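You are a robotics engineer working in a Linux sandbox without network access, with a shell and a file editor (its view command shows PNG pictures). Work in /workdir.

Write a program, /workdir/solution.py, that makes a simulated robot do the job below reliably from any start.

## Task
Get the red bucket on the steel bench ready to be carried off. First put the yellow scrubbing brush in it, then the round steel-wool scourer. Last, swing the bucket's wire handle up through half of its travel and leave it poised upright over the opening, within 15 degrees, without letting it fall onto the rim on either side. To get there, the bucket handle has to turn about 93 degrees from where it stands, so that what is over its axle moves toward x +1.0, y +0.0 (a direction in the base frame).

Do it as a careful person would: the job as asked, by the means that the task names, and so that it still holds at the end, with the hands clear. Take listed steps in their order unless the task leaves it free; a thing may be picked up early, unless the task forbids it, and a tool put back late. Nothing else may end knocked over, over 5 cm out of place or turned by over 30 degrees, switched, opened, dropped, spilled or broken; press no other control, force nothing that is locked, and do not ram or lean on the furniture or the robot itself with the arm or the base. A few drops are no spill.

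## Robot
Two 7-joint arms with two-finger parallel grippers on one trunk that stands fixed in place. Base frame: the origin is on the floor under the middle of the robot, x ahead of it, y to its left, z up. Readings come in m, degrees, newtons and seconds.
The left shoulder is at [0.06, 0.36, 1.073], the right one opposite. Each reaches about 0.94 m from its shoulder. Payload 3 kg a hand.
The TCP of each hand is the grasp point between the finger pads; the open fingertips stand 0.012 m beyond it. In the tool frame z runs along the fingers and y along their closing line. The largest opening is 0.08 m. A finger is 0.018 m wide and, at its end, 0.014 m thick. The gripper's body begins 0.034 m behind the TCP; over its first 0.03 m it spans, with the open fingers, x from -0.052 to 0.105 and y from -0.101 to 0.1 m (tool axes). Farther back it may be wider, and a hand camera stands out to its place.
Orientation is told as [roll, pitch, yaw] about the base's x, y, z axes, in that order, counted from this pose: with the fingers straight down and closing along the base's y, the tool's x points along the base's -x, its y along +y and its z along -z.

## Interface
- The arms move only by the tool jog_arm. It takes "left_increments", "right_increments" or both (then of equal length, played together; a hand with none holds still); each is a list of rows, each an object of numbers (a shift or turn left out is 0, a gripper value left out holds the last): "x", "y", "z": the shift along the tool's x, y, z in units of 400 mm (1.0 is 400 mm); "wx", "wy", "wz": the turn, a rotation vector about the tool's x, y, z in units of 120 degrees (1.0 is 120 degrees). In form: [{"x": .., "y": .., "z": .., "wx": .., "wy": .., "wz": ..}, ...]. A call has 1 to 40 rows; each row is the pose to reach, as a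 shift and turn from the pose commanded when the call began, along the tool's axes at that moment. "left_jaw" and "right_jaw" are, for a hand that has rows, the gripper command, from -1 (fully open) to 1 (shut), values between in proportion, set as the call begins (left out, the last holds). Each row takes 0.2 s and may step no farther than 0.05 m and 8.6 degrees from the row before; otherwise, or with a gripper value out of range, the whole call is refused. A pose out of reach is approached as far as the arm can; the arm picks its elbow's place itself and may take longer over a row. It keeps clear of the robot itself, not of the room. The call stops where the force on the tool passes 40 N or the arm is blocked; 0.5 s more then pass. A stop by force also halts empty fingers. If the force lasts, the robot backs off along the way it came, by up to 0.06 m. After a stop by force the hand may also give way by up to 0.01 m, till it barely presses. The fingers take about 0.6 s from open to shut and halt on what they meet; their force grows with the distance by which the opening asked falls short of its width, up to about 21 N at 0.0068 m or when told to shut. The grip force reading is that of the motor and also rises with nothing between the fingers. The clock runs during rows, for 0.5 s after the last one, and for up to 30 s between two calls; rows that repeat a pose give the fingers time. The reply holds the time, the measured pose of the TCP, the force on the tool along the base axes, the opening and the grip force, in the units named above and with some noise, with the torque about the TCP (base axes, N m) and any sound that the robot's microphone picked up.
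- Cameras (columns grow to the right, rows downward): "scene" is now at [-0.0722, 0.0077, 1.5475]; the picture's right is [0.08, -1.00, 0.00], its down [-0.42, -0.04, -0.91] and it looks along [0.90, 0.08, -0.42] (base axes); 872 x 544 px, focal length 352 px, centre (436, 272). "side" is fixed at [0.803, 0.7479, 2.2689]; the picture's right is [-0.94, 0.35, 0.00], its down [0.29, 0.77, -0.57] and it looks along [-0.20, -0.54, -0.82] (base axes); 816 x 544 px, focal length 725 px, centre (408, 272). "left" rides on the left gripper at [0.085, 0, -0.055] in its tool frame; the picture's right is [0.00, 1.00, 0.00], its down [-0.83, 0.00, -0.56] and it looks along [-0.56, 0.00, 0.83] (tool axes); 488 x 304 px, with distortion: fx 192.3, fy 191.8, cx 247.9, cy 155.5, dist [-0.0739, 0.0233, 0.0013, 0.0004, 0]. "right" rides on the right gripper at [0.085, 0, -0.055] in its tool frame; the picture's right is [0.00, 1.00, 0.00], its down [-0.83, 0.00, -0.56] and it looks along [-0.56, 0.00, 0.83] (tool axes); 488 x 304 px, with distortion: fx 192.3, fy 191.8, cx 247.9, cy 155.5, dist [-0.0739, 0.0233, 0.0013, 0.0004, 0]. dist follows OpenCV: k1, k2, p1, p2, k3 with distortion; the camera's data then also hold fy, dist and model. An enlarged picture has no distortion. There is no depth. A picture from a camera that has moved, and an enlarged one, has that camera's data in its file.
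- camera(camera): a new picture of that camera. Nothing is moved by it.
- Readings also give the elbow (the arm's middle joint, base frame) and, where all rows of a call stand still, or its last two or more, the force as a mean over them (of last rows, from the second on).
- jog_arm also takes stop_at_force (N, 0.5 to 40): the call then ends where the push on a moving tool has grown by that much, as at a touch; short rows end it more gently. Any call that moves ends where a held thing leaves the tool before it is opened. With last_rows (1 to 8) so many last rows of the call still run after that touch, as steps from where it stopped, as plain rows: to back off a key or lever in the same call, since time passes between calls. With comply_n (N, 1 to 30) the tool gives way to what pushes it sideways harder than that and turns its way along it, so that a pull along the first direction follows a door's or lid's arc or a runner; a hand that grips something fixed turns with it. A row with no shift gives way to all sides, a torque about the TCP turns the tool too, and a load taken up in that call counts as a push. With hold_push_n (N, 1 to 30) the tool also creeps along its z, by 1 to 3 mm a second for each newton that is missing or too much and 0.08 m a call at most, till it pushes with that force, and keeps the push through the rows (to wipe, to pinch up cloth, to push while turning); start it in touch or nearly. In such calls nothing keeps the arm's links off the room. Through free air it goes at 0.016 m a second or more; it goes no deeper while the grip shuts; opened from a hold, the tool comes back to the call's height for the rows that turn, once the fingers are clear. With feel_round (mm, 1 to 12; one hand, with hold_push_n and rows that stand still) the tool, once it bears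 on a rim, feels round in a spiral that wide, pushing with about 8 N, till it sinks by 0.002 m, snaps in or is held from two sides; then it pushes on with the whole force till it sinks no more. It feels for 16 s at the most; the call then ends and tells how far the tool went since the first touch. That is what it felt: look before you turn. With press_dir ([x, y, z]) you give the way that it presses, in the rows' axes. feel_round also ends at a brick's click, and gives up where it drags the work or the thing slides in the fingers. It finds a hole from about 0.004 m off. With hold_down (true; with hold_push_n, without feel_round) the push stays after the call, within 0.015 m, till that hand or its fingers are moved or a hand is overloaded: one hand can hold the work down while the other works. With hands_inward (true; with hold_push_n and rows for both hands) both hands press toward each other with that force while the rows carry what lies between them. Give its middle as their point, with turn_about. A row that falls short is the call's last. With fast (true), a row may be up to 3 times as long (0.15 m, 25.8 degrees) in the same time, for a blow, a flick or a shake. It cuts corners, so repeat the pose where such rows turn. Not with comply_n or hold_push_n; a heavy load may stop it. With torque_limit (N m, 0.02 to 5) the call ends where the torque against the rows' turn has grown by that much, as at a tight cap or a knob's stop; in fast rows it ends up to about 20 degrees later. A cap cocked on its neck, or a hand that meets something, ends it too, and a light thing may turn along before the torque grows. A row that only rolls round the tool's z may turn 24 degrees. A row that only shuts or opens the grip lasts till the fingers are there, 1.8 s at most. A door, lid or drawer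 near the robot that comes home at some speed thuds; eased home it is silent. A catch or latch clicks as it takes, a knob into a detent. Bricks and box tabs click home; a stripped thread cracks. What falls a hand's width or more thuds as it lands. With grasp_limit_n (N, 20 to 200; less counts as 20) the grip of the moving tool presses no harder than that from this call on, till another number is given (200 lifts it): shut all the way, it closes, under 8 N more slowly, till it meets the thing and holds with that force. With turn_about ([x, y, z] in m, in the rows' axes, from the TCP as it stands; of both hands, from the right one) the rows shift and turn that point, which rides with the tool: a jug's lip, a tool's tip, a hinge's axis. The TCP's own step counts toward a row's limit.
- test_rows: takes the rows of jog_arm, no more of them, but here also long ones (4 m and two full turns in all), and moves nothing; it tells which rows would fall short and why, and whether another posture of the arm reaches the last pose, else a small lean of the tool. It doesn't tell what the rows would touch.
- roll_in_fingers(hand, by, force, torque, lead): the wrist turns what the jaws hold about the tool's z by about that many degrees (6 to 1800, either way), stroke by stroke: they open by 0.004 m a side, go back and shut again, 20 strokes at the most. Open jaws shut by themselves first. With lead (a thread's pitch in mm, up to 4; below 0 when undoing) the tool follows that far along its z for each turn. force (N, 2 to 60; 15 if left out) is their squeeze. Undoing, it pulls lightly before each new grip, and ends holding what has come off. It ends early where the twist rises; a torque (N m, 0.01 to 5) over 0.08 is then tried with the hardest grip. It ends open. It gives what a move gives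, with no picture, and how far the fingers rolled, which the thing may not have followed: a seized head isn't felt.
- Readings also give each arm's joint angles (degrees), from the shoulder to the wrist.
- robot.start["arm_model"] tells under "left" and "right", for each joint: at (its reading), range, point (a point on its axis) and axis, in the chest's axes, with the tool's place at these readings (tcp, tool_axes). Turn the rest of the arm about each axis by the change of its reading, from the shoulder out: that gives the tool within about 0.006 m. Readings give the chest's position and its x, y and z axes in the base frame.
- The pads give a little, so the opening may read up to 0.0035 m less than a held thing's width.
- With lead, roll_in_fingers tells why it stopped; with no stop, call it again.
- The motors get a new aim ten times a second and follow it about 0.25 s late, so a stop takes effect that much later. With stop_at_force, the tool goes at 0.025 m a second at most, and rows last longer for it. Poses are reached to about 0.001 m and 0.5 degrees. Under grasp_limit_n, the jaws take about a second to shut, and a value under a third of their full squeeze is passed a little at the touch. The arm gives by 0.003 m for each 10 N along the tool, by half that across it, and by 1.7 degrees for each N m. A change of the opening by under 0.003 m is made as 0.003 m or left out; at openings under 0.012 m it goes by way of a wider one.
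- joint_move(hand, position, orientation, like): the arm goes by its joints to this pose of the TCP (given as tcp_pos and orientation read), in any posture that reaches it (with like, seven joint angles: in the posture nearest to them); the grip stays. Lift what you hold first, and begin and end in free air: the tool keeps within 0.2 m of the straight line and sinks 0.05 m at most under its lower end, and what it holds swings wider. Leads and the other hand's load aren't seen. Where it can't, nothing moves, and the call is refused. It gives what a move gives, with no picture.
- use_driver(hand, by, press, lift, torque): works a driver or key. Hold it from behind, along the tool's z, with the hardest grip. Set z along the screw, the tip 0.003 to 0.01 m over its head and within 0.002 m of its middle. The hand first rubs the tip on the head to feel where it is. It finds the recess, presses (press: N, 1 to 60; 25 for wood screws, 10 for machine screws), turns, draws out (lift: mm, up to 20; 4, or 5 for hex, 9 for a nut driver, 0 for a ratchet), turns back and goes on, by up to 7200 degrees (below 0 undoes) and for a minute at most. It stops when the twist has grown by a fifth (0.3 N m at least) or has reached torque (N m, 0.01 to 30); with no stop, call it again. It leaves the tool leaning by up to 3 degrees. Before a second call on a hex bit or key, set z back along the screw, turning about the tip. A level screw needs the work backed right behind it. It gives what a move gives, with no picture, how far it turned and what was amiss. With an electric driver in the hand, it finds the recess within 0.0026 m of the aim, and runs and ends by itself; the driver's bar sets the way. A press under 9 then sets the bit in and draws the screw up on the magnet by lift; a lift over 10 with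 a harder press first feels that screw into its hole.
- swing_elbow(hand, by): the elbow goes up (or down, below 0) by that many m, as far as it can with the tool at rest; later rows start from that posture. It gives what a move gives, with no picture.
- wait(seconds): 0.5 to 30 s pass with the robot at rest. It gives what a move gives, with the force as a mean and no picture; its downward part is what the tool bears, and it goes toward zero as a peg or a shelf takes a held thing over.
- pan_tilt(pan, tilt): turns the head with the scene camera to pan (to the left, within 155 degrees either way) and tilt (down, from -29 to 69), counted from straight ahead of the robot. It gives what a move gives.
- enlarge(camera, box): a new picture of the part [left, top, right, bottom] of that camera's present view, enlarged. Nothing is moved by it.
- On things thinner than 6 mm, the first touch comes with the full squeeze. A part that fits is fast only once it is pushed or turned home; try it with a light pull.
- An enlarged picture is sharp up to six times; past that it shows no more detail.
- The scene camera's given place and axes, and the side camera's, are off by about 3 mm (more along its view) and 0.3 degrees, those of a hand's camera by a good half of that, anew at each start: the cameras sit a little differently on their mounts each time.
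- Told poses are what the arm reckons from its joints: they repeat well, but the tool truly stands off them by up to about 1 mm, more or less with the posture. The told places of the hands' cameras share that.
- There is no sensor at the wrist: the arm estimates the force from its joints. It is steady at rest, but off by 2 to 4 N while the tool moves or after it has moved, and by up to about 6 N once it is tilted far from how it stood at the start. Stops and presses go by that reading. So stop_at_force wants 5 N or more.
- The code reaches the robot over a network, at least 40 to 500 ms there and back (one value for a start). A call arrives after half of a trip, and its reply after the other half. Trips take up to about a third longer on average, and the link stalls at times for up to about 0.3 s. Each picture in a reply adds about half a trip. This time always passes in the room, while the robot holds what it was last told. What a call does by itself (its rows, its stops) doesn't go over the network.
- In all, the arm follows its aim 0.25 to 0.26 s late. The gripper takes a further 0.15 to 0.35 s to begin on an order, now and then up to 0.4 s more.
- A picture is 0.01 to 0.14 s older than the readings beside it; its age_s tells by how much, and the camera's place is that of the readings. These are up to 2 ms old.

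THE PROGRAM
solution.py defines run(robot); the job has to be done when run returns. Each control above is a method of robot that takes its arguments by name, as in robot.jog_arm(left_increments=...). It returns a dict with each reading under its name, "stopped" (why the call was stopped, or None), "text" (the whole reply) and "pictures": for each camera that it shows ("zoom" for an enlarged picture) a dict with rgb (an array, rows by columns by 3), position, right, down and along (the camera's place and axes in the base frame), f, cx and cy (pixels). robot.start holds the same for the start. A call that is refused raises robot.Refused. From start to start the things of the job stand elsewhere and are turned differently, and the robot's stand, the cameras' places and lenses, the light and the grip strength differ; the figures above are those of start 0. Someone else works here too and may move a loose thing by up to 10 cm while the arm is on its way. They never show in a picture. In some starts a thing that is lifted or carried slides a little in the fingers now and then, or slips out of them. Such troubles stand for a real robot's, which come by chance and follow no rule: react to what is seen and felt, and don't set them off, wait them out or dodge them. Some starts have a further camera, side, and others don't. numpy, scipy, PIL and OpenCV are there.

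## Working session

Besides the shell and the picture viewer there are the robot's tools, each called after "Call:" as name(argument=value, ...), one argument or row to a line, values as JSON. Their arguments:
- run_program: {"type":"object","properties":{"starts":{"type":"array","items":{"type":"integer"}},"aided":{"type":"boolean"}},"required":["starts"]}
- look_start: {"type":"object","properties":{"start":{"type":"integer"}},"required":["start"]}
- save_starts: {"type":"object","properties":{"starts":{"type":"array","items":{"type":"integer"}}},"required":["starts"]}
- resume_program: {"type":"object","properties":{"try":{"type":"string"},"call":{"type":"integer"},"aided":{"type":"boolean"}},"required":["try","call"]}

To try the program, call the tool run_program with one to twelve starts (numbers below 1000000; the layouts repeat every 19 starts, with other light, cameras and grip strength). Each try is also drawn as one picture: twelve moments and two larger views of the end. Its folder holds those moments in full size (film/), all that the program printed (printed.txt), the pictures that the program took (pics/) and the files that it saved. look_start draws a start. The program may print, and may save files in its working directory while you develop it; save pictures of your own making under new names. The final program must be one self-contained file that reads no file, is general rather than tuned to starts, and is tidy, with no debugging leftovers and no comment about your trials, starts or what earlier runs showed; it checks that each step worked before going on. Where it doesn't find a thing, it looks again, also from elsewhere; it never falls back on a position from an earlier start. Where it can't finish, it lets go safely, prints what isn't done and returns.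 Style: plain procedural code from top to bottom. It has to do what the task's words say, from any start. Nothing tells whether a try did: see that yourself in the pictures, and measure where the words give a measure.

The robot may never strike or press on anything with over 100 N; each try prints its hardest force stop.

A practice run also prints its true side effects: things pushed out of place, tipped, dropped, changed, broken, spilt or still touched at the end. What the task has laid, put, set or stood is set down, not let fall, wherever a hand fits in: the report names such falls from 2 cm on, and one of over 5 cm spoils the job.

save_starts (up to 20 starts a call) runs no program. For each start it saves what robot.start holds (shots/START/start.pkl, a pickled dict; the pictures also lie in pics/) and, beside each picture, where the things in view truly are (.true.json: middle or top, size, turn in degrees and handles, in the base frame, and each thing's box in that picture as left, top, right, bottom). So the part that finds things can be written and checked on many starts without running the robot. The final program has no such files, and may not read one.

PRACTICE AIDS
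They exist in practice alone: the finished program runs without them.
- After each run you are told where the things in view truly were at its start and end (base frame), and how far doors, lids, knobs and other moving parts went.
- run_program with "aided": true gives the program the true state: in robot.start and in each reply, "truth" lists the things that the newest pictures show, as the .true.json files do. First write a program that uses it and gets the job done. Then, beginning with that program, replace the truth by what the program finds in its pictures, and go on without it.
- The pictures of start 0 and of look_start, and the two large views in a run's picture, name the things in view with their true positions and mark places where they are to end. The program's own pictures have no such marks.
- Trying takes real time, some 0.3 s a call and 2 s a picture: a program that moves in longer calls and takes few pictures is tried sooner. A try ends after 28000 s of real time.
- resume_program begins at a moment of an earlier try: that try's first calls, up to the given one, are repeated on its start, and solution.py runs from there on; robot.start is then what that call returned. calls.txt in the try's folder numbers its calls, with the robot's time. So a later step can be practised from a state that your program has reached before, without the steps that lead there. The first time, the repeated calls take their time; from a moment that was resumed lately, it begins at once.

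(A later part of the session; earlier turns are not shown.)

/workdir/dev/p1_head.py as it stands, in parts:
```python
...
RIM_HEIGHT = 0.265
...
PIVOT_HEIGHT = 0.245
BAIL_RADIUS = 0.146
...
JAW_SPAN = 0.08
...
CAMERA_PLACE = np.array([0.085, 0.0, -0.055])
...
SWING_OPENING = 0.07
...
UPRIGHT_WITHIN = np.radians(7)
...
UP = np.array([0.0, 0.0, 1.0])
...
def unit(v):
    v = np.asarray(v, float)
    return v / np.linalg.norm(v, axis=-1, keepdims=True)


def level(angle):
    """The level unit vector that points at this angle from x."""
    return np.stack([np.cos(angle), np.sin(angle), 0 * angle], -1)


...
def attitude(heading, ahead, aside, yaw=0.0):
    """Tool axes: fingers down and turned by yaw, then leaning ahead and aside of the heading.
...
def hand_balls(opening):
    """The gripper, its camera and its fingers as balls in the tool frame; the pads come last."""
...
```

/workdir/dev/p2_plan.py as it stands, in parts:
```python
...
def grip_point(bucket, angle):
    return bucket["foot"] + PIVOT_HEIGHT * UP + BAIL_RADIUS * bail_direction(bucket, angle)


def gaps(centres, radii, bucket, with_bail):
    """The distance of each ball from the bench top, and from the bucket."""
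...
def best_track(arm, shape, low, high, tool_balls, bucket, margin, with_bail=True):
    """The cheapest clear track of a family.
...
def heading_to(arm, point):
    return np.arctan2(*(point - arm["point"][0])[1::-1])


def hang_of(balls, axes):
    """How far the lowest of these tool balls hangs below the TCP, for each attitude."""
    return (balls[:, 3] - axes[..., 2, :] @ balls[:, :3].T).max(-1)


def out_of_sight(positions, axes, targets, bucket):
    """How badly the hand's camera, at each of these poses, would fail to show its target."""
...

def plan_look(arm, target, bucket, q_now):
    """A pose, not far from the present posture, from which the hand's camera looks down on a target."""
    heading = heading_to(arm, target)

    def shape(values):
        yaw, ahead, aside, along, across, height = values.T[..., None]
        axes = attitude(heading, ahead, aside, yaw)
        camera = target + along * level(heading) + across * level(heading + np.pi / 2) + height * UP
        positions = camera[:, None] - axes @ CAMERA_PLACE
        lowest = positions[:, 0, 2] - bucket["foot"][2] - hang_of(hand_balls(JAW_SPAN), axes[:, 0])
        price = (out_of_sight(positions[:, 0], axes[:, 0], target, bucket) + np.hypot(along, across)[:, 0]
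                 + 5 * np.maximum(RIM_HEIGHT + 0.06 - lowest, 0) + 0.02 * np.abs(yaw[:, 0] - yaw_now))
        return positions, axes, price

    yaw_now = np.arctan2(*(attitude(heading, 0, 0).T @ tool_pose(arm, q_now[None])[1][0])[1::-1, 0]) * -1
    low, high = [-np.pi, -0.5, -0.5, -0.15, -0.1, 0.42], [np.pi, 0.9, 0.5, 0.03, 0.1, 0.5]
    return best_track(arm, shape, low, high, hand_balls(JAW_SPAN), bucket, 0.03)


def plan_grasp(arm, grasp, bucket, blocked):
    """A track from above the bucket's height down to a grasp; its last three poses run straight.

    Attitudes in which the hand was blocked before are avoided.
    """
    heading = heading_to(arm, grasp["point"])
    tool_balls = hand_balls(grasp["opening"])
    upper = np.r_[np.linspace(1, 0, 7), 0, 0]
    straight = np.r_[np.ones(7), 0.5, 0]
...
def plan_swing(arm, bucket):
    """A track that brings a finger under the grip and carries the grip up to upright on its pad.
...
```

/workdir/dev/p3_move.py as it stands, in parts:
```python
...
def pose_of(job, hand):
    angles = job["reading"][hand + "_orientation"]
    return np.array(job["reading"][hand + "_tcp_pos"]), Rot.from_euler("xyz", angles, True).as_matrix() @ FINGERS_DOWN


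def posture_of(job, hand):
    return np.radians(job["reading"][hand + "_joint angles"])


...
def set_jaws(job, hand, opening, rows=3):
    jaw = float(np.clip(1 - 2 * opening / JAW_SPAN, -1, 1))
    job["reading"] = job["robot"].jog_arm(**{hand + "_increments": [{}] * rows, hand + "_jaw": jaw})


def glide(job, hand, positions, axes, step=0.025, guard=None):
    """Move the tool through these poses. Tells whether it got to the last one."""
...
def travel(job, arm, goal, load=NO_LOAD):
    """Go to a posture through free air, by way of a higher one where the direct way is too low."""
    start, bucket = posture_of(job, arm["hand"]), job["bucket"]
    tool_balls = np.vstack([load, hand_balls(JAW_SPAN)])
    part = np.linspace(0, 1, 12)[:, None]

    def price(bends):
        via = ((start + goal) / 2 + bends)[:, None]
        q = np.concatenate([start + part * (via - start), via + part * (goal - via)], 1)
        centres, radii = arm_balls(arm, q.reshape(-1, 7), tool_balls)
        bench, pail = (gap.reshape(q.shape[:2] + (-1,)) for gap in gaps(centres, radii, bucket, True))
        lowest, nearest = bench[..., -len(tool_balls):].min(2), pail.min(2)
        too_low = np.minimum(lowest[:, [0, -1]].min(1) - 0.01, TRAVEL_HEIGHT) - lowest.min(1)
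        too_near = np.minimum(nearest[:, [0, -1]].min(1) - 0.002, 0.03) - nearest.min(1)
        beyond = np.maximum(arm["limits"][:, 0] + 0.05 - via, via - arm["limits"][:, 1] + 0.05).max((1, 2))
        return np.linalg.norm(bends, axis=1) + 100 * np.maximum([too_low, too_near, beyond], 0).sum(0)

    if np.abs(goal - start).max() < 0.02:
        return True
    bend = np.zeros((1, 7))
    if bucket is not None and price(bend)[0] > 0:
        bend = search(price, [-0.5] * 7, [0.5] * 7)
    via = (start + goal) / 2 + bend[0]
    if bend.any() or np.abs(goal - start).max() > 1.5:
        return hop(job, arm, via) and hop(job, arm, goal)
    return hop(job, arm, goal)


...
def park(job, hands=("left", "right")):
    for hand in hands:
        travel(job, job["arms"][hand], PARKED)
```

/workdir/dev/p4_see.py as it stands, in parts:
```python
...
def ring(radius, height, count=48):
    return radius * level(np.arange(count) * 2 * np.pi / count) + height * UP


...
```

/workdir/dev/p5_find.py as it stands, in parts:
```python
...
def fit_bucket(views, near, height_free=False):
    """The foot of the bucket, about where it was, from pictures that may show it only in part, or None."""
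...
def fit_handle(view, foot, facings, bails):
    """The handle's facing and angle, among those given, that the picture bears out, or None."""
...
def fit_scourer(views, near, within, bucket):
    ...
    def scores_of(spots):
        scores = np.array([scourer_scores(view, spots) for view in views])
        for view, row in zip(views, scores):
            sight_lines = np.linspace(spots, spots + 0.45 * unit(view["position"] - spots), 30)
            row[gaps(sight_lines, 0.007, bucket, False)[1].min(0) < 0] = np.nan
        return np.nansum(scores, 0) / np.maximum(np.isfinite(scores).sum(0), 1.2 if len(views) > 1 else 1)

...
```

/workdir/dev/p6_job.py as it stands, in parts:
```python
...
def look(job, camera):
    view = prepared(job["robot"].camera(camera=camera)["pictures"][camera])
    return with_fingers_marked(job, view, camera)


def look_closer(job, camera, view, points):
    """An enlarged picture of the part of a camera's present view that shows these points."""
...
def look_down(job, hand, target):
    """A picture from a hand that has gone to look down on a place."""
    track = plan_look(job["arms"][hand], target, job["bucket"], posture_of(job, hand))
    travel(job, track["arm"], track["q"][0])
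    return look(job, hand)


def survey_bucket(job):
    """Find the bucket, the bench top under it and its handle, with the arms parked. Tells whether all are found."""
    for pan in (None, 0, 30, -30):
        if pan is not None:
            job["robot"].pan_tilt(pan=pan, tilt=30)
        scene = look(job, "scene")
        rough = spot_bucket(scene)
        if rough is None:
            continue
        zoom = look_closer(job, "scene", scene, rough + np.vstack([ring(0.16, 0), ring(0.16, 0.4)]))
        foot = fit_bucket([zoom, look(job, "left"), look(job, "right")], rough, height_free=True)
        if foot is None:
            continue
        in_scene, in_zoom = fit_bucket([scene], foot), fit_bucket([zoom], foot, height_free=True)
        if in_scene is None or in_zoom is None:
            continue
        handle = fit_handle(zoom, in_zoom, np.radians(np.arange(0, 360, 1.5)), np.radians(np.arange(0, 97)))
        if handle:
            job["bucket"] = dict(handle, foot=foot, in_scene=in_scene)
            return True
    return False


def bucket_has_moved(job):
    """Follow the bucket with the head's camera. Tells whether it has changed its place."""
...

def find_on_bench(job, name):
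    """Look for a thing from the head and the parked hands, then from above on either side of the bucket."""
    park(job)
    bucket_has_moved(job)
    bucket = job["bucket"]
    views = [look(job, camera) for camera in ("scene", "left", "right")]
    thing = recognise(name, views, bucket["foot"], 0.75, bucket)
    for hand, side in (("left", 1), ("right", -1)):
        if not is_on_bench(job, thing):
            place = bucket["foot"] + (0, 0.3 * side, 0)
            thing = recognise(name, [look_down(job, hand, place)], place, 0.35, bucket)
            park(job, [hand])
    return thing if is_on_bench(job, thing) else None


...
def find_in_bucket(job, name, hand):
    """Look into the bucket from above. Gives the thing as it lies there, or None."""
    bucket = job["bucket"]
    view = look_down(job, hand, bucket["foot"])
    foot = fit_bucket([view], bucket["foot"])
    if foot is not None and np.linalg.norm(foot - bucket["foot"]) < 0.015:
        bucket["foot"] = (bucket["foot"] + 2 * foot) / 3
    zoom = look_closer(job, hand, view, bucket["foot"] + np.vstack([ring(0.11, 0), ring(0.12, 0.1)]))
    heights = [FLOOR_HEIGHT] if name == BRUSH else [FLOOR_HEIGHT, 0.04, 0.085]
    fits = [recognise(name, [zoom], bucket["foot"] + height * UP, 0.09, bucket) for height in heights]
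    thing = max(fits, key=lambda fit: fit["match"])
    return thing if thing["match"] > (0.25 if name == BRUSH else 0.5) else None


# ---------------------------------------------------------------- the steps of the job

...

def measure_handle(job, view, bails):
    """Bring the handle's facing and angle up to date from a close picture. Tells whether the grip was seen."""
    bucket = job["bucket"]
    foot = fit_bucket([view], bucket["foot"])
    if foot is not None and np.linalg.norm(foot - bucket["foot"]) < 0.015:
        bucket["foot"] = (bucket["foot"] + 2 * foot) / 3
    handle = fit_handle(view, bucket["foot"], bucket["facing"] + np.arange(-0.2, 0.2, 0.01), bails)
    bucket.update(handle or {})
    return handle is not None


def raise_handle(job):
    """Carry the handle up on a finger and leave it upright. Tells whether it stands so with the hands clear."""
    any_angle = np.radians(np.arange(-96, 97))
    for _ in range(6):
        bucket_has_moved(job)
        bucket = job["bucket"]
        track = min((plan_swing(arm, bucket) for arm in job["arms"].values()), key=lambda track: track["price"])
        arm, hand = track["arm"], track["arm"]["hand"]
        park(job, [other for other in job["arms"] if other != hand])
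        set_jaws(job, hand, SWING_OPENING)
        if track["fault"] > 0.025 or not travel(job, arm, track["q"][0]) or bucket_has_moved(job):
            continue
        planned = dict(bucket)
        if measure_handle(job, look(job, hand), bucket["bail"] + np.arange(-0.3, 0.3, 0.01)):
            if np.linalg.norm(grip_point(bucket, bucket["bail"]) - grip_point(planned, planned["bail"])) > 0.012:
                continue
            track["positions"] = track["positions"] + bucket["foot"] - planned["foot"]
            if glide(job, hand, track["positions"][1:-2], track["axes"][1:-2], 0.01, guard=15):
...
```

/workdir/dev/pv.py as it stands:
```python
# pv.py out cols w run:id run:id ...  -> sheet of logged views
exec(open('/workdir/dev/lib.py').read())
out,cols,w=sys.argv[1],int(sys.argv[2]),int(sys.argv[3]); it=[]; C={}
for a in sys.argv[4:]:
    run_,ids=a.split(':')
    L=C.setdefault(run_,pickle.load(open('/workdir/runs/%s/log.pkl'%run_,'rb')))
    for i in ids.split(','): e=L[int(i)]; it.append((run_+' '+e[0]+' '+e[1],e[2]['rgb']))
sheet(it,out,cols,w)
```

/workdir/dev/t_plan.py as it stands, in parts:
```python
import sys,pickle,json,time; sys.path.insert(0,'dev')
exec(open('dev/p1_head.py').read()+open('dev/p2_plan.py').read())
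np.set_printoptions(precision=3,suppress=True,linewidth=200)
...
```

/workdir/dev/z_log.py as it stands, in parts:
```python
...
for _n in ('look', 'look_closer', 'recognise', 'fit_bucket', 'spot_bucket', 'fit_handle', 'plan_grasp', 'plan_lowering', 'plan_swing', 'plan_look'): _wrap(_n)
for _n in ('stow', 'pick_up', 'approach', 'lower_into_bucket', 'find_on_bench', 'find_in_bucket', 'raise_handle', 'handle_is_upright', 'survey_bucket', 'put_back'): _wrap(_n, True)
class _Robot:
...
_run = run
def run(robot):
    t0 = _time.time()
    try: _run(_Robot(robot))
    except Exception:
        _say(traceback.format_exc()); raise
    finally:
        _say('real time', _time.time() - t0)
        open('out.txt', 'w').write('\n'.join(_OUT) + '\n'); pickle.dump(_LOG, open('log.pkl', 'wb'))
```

View /workdir/viz/a.png

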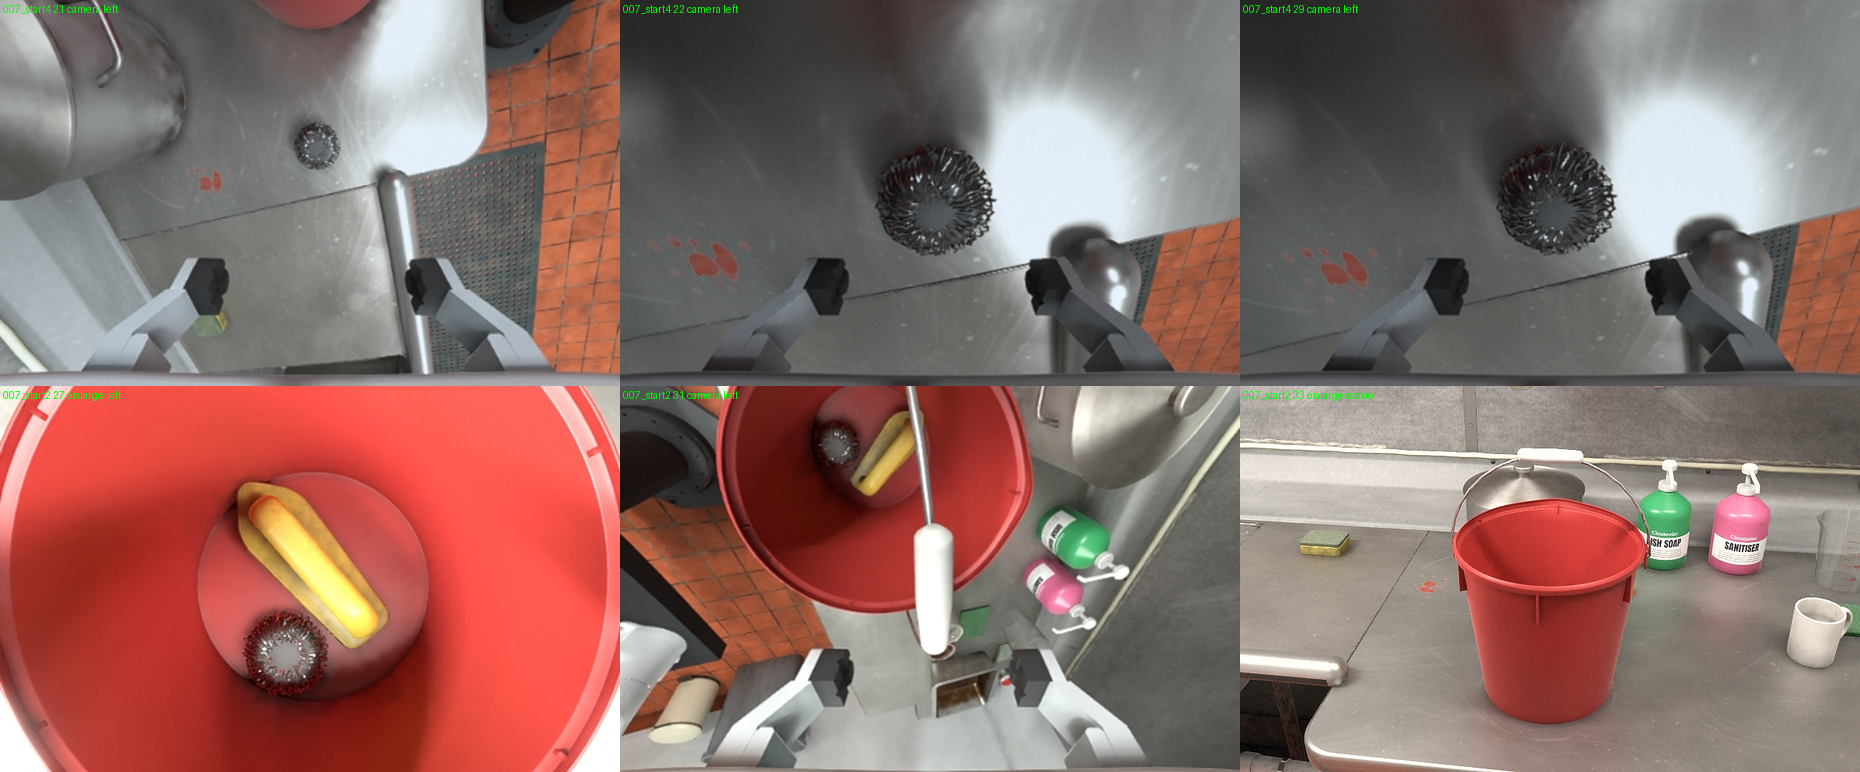

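```bash
cd /workdir; python - <<'E'
s=open('dev/p5_find.py').read()
s=s.replace('''            sight_lines = np.linspace(spots, spots + 0.45 * unit(view["position"] - spots), 30)
            row[gaps(sight_lines, 0.007, bucket, False)[1].min(0) < 0] = np.nan
''','''            sight_lines = np.linspace(spots, view["position"], 60)
            row[gaps(sight_lines, 0.008, bucket, False)[1].min(0) < 0] = np.nan
''')
open('dev/p5_find.py','w').write(s)
s=open('dev/p2_plan.py').read()
a=s.index("def plan_look"); b=s.index("def plan_grasp")
s=s[:a]+'''def plan_look(arm, target, bucket, axes_now):
    """A pose from which the hand's camera looks down on a target, with little turning of the hand."""
    heading, tool_balls = heading_to(arm, target), hand_balls(JAW_SPAN)

    def shape(values):
        yaw, ahead, aside, along, across, height = values.T
        axes = attitude(heading, ahead, aside, yaw)
        camera = target + along[:, None] * level(heading) + across[:, None] * level(heading + np.pi / 2)
        camera[:, 2] = bucket["foot"][2] + height
        positions = camera - axes @ CAMERA_PLACE
        lowest = positions[:, 2] - bucket["foot"][2] - hang_of(tool_balls, axes)
        price = (out_of_sight(positions, axes, target, bucket) + np.hypot(along, across) + 0.1 * height
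                 + 5 * np.maximum(RIM_HEIGHT + 0.06 - lowest, 0) + 0.02 * Rot.from_matrix(axes_now.T @ axes).magnitude())
        return positions[:, None], axes[:, None], price

    low, high = [-np.pi, -0.5, -0.5, -0.2, -0.15, 0.42], [np.pi, 0.9, 0.5, 0.03, 0.15, 0.62]
    return best_track(arm, shape, low, high, tool_balls, bucket, 0.03)


'''+s[b:]
open('dev/p2_plan.py','w').write(s)
s=open('dev/p6_job.py').read()
s=s.replace('''job["bucket"], posture_of(job, hand))''','''job["bucket"], pose_of(job, hand)[1])''')
a=s.index("def measure_handle"); b=s.index("def run(robot)")
s=s[:a]+'''def swing(job, track):
    """Run a swinging track from its first pose; if the hand is held up, draw it straight back."""
    hand = track["arm"]["hand"]
    if glide(job, hand, track["positions"][1:-2], track["axes"][1:-2], 0.01, guard=15):
        glide(job, hand, track["positions"][-2:], track["axes"][-2:], 0.01)
    else:
        position, axes = pose_of(job, hand)
        glide(job, hand, [position - 0.07 * axes[:, 2]], [axes], 0.01)


def raise_handle(job):
    """Carry the handle up on a finger and leave it upright. Tells whether it stands so with the hands clear."""
    bucket = job["bucket"]
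    for _ in range(6):
        bucket_has_moved(job)
        track = min((plan_swing(arm, bucket) for arm in job["arms"].values()), key=lambda track: track["price"])
        if track["fault"] > 0.025:
            return False
        hand, planned = track["arm"]["hand"], dict(bucket)
        park(job, [other for other in job["arms"] if other != hand])
        set_jaws(job, hand, SWING_OPENING)
        if not travel(job, track["arm"], track["q"][0]) or bucket_has_moved(job):
            continue
        if measure_handle(job, look(job, hand), bucket["bail"] + np.arange(-0.3, 0.3, 0.01)):
            if np.linalg.norm(grip_point(bucket, bucket["bail"]) - grip_point(planned, planned["bail"])) > 0.012:
                continue
            swing(job, dict(track, positions=track["positions"] + bucket["foot"] - planned["foot"]))
            job["robot"].wait(seconds=2)
        if check_handle(job, hand) and abs(bucket["bail"]) < UPRIGHT_WITHIN:
            return True
    return False


'''+s[b:]
a=s.index("# ---------------------------------------------------------------- the steps of the job")
s=s[:a]+'''def measure_handle(job, view, bails):
    """Bring the handle's facing and angle up to date from a hand's picture. Tells whether the grip was seen."""
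    bucket = job["bucket"]
    refine_bucket(job, view)
    handle = fit_handle(view, bucket["foot"], bucket["facing"] + np.arange(-0.2, 0.2, 0.01), bails)
    bucket.update(handle or {})
    return handle is not None


def check_handle(job, hand):
    """Measure the handle's angle, take the hand away and see that it stays. Tells whether the angle is known."""
    bucket, any_angle = job["bucket"], np.radians(np.arange(-96, 97))
    bucket["bail"] = 0.0
    measured = measure_handle(job, look(job, hand), any_angle)
    park(job, [hand])
    if measured:
        zoom = look_closer(job, "scene", look(job, "scene"), round_bucket(bucket["foot"]))
        foot = fit_bucket([zoom], bucket["foot"], height_free=True)
        nearby = np.arange(-0.14, 0.14, 0.01)
        if foot is not None and fit_handle(zoom, foot, bucket["facing"] + nearby, bucket["bail"] + nearby):
            return True
    bucket["bail"] = 0.0
    measured = measure_handle(job, look_down(job, hand, grip_point(bucket, 0) - 0.06 * UP), any_angle)
    park(job, [hand])
    return measured


'''+s[a:]
s=s.replace('''    view = look_down(job, hand, bucket["foot"])
    foot = fit_bucket([view], bucket["foot"])
    if foot is not None and np.linalg.norm(foot - bucket["foot"]) < 0.015:
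        bucket["foot"] = (bucket["foot"] + 2 * foot) / 3
''','''    view = look_down(job, hand, bucket["foot"])
    refine_bucket(job, view)
''')
s=s.replace('''def find_on_bench(''','''def refine_bucket(job, view):
    """Correct the bucket's place by a hand's picture from close by."""
    bucket = job["bucket"]
    foot = fit_bucket([view], bucket["foot"])
    if foot is not None and np.linalg.norm(foot - bucket["foot"]) < 0.015:
        bucket["foot"] = (bucket["foot"] + 2 * foot) / 3


def find_on_bench(''')
s=s.replace("rough + np.vstack([ring(0.16, 0), ring(0.16, 0.4)])","round_bucket(rough)")
s=s.replace('''def survey_bucket(''','''def round_bucket(foot):
    return foot + np.vstack([ring(0.16, 0), ring(0.16, PIVOT_HEIGHT + BAIL_RADIUS + 0.02)])


def survey_bucket(''')
open('dev/p6_job.py','w').write(s)
s=open('dev/p3_move.py').read()
s=s.replace("np.abs(goal - start).max() < 0.02","np.abs(goal - start).max() < 0.05")
open('dev/p3_move.py','w').write(s)
s=open('dev/z_log.py').read()
s=s.replace("'handle_is_upright'","'check_handle'")
open('dev/z_log.py','w').write(s)
E
dev/build.sh
```

```text
(no output)
```

Call:
run_program(
  starts=[4,5,9,11,12,13],
  aided=true,
)

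```text
start 4: the program ran to its end; ended at 217 s after 88 calls; force stops 0; side effects: none; picture: runs/008_start4/film.png
truly, at the start (base frame, m): scrubbing brush middle [0.62, -0.317, 0.897], turned 12.0 degrees; bucket middle [0.755, -0.001, 0.987], turned -90.0 degrees; steel scourer middle [0.817, 0.261, 0.872], turned 76.0 degrees; bucket handle middle [0.622, -0.001, 1.093], turned to 93.0 degrees (shut 93.0, open -93.0)
truly, at the end (base frame, m): scrubbing brush middle [0.75, 0.021, 0.901], turned -157.0 degrees; bucket middle [0.755, -0.001, 0.987], turned -90.0 degrees; steel scourer middle [0.783, -0.066, 0.892], turned -114.0 degrees; bucket handle middle [0.755, -0.001, 1.233], turned to 0.1 degrees (shut 93.0, open -93.0)
truly, parts that move: bucket handle turns from 93 (shut) to -93 (open) degrees: 93 at the start, 0.1 to 93 on the way, 0.1 at the end; utensil drawer slides from 0 (shut) to 400 (open) mm: 0 at the start, 0 to 0 on the way, 0 at the end; towel drawer slides from 0 (shut) to 400 (open) mm: 0 at the start, 0 to 0 on the way, 0 at the end; dish soap pump slides from 0 (shut) to 20 (open) mm: -0 at the start, -0 to -0 on the way, -0 at the end
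The brush and the scourer are in the bucket, and its handle stands upright.

start 5: the program ran to its end; ended at 194 s after 77 calls; force stops 0; side effects: none; picture: runs/008_start5/film.png
truly, at the start (base frame, m): scrubbing brush middle [0.608, -0.301, 0.897], turned -169.0 degrees; bucket middle [0.705, 0.149, 0.987], turned -90.0 degrees; steel scourer middle [0.604, 0.427, 0.872], turned 100.0 degrees; bucket handle middle [0.572, 0.149, 1.093], turned to 93.0 degrees (shut 93.0, open -93.0)
truly, at the end (base frame, m): scrubbing brush middle [0.723, 0.157, 0.901], turned 48.0 degrees; bucket middle [0.706, 0.149, 0.987], turned -90.0 degrees; steel scourer middle [0.662, 0.202, 0.892], turned -148.0 degrees; bucket handle middle [0.708, 0.149, 1.233], turned to -0.8 degrees (shut 93.0, open -93.0)
truly, parts that move: bucket handle turns from 93 (shut) to -93 (open) degrees: 93 at the start, -0.8 to 93 on the way, -0.8 at the end; utensil drawer slides from 0 (shut) to 400 (open) mm: 0 at the start, 0 to 0 on the way, 0 at the end; cutlery drawer slides from 0 (shut) to 400 (open) mm: 0 at the start, 0 to 0 on the way, 0 at the end
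The brush and the scourer are in the bucket, and its handle stands upright.

start 9: the program ran to its end; ended at 186 s after 75 calls; force stops 0; side effects: none; picture: runs/008_start9/film.png
truly, at the start (base frame, m): scrubbing brush middle [0.769, -0.238, 0.897], turned 56.0 degrees; bucket middle [0.655, 0.049, 0.987], turned -90.0 degrees; steel scourer middle [0.748, 0.348, 0.872], turned 170.0 degrees; bucket handle middle [0.522, 0.049, 1.093], turned to 93.0 degrees (shut 93.0, open -93.0)
truly, at the end (base frame, m): scrubbing brush middle [0.65, 0.05, 0.901], turned 22.0 degrees; bucket middle [0.655, 0.049, 0.987], turned -90.0 degrees; steel scourer middle [0.652, -0.023, 0.891], turned -52.0 degrees; bucket handle middle [0.654, 0.049, 1.233], turned to 0.5 degrees (shut 93.0, open -93.0)
truly, parts that move: bucket handle turns from 93 (shut) to -93 (open) degrees: 93 at the start, 0.5 to 93 on the way, 0.5 at the end; sanitiser pump slides from 0 (shut) to 20 (open) mm: -0 at the start, -0 to -0 on the way, -0 at the end; dish soap pump slides from 0 (shut) to 20 (open) mm: -0 at the start, -0 to -0 on the way, -0 at the end; utensil drawer slides from 0 (shut) to 400 (open) mm: 0 at the start, 0 to 0 on the way, 0 at the end; towel drawer slides from 0 (shut) to 400 (open) mm: 0 at the start, 0 to 0 on the way, 0 at the end
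The brush and the scourer are in the bucket, and its handle stands upright.

start 11: the program ran to its end; ended at 169 s after 71 calls; force stops 0; side effects: none; picture: runs/008_start11/film.png
truly, at the start (base frame, m): scrubbing brush middle [0.711, -0.241, 0.897], turned 54.0 degrees; bucket middle [0.805, 0.099, 0.987], turned -90.0 degrees; steel scourer middle [0.667, 0.278, 0.872], turned -91.0 degrees; bucket handle middle [0.672, 0.099, 1.093], turned to 93.0 degrees (shut 93.0, open -93.0)
truly, at the end (base frame, m): scrubbing brush middle [0.817, 0.106, 0.901], turned -146.0 degrees; bucket middle [0.806, 0.1, 0.987], turned -90.0 degrees; steel scourer middle [0.824, 0.035, 0.892], turned -104.0 degrees; bucket handle middle [0.805, 0.1, 1.233], turned to 0.3 degrees (shut 93.0, open -93.0)
truly, parts that move: bucket handle turns from 93 (shut) to -93 (open) degrees: 93 at the start, 0.3 to 93 on the way, 0.3 at the end; utensil drawer slides from 0 (shut) to 400 (open) mm: 0 at the start, 0 to 0 on the way, 0 at the end; towel drawer slides from 0 (shut) to 400 (open) mm: 0 at the start, 0 to 0 on the way, 0 at the end; dish soap pump slides from 0 (shut) to 20 (open) mm: -0 at the start, -0 to -0 on the way, -0 at the end
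The brush and the scourer are in the bucket, and its handle stands upright.

start 12: the program ran to its end; ended at 207 s after 89 calls; force stops 0; side effects: none; picture: runs/008_start12/film.png
truly, at the start (base frame, m): scrubbing brush middle [0.732, -0.542, 0.897], turned -106.0 degrees; bucket middle [0.805, -0.001, 0.987], turned -90.0 degrees; steel scourer middle [0.735, 0.277, 0.872], turned 78.0 degrees; bucket handle middle [0.672, -0.001, 1.093], turned to 93.0 degrees (shut 93.0, open -93.0)
truly, at the end (base frame, m): scrubbing brush middle [0.806, -0.01, 0.901], turned -161.0 degrees; bucket middle [0.805, -0.001, 0.987], turned -90.0 degrees; steel scourer middle [0.839, 0.066, 0.892], turned 9.0 degrees; bucket handle middle [0.805, -0.001, 1.233], turned to 0.1 degrees (shut 93.0, open -93.0)
truly, parts that move: bucket handle turns from 93 (shut) to -93 (open) degrees: 93 at the start, 0.1 to 93 on the way, 0.1 at the end; utensil drawer slides from 0 (shut) to 400 (open) mm: 0 at the start, 0 to 0 on the way, 0 at the end; cutlery drawer slides from 0 (shut) to 400 (open) mm: 0 at the start, 0 to 0 on the way, 0 at the end; dish soap pump slides from 0 (shut) to 20 (open) mm: -0 at the start, -0 to -0 on the way, -0 at the end; sanitiser pump slides from 0 (shut) to 20 (open) mm: -0 at the start, -0 to -0 on the way, -0 at the end
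The brush and the scourer are in the bucket, and its handle stands upright.

start 13: the program ran to its end; ended at 163 s after 74 calls; force stops 0; side effects: none; picture: runs/008_start13/film.png
truly, at the start (base frame, m): scrubbing brush middle [0.662, -0.15, 0.897], turned 42.0 degrees; bucket middle [0.755, 0.099, 0.987], turned -90.0 degrees; steel scourer middle [0.668, 0.282, 0.872], turned -86.0 degrees; bucket handle middle [0.622, 0.099, 1.093], turned to 93.0 degrees (shut 93.0, open -93.0)
truly, at the end (base frame, m): scrubbing brush middle [0.768, 0.118, 0.901], turned -170.0 degrees; bucket middle [0.755, 0.099, 0.987], turned -90.0 degrees; steel scourer middle [0.779, 0.038, 0.876], turned -158.0 degrees; bucket handle middle [0.754, 0.099, 1.233], turned to 0.5 degrees (shut 93.0, open -93.0)
truly, parts that move: bucket handle turns from 93 (shut) to -93 (open) degrees: 93 at the start, 0.5 to 93 on the way, 0.5 at the end; utensil drawer slides from 0 (shut) to 400 (open) mm: 0 at the start, 0 to 0 on the way, 0 at the end; towel drawer slides from 0 (shut) to 400 (open) mm: 0 at the start, 0 to 0 on the way, 0 at the end
The brush and the scourer are in the bucket, and its handle stands upright.
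```

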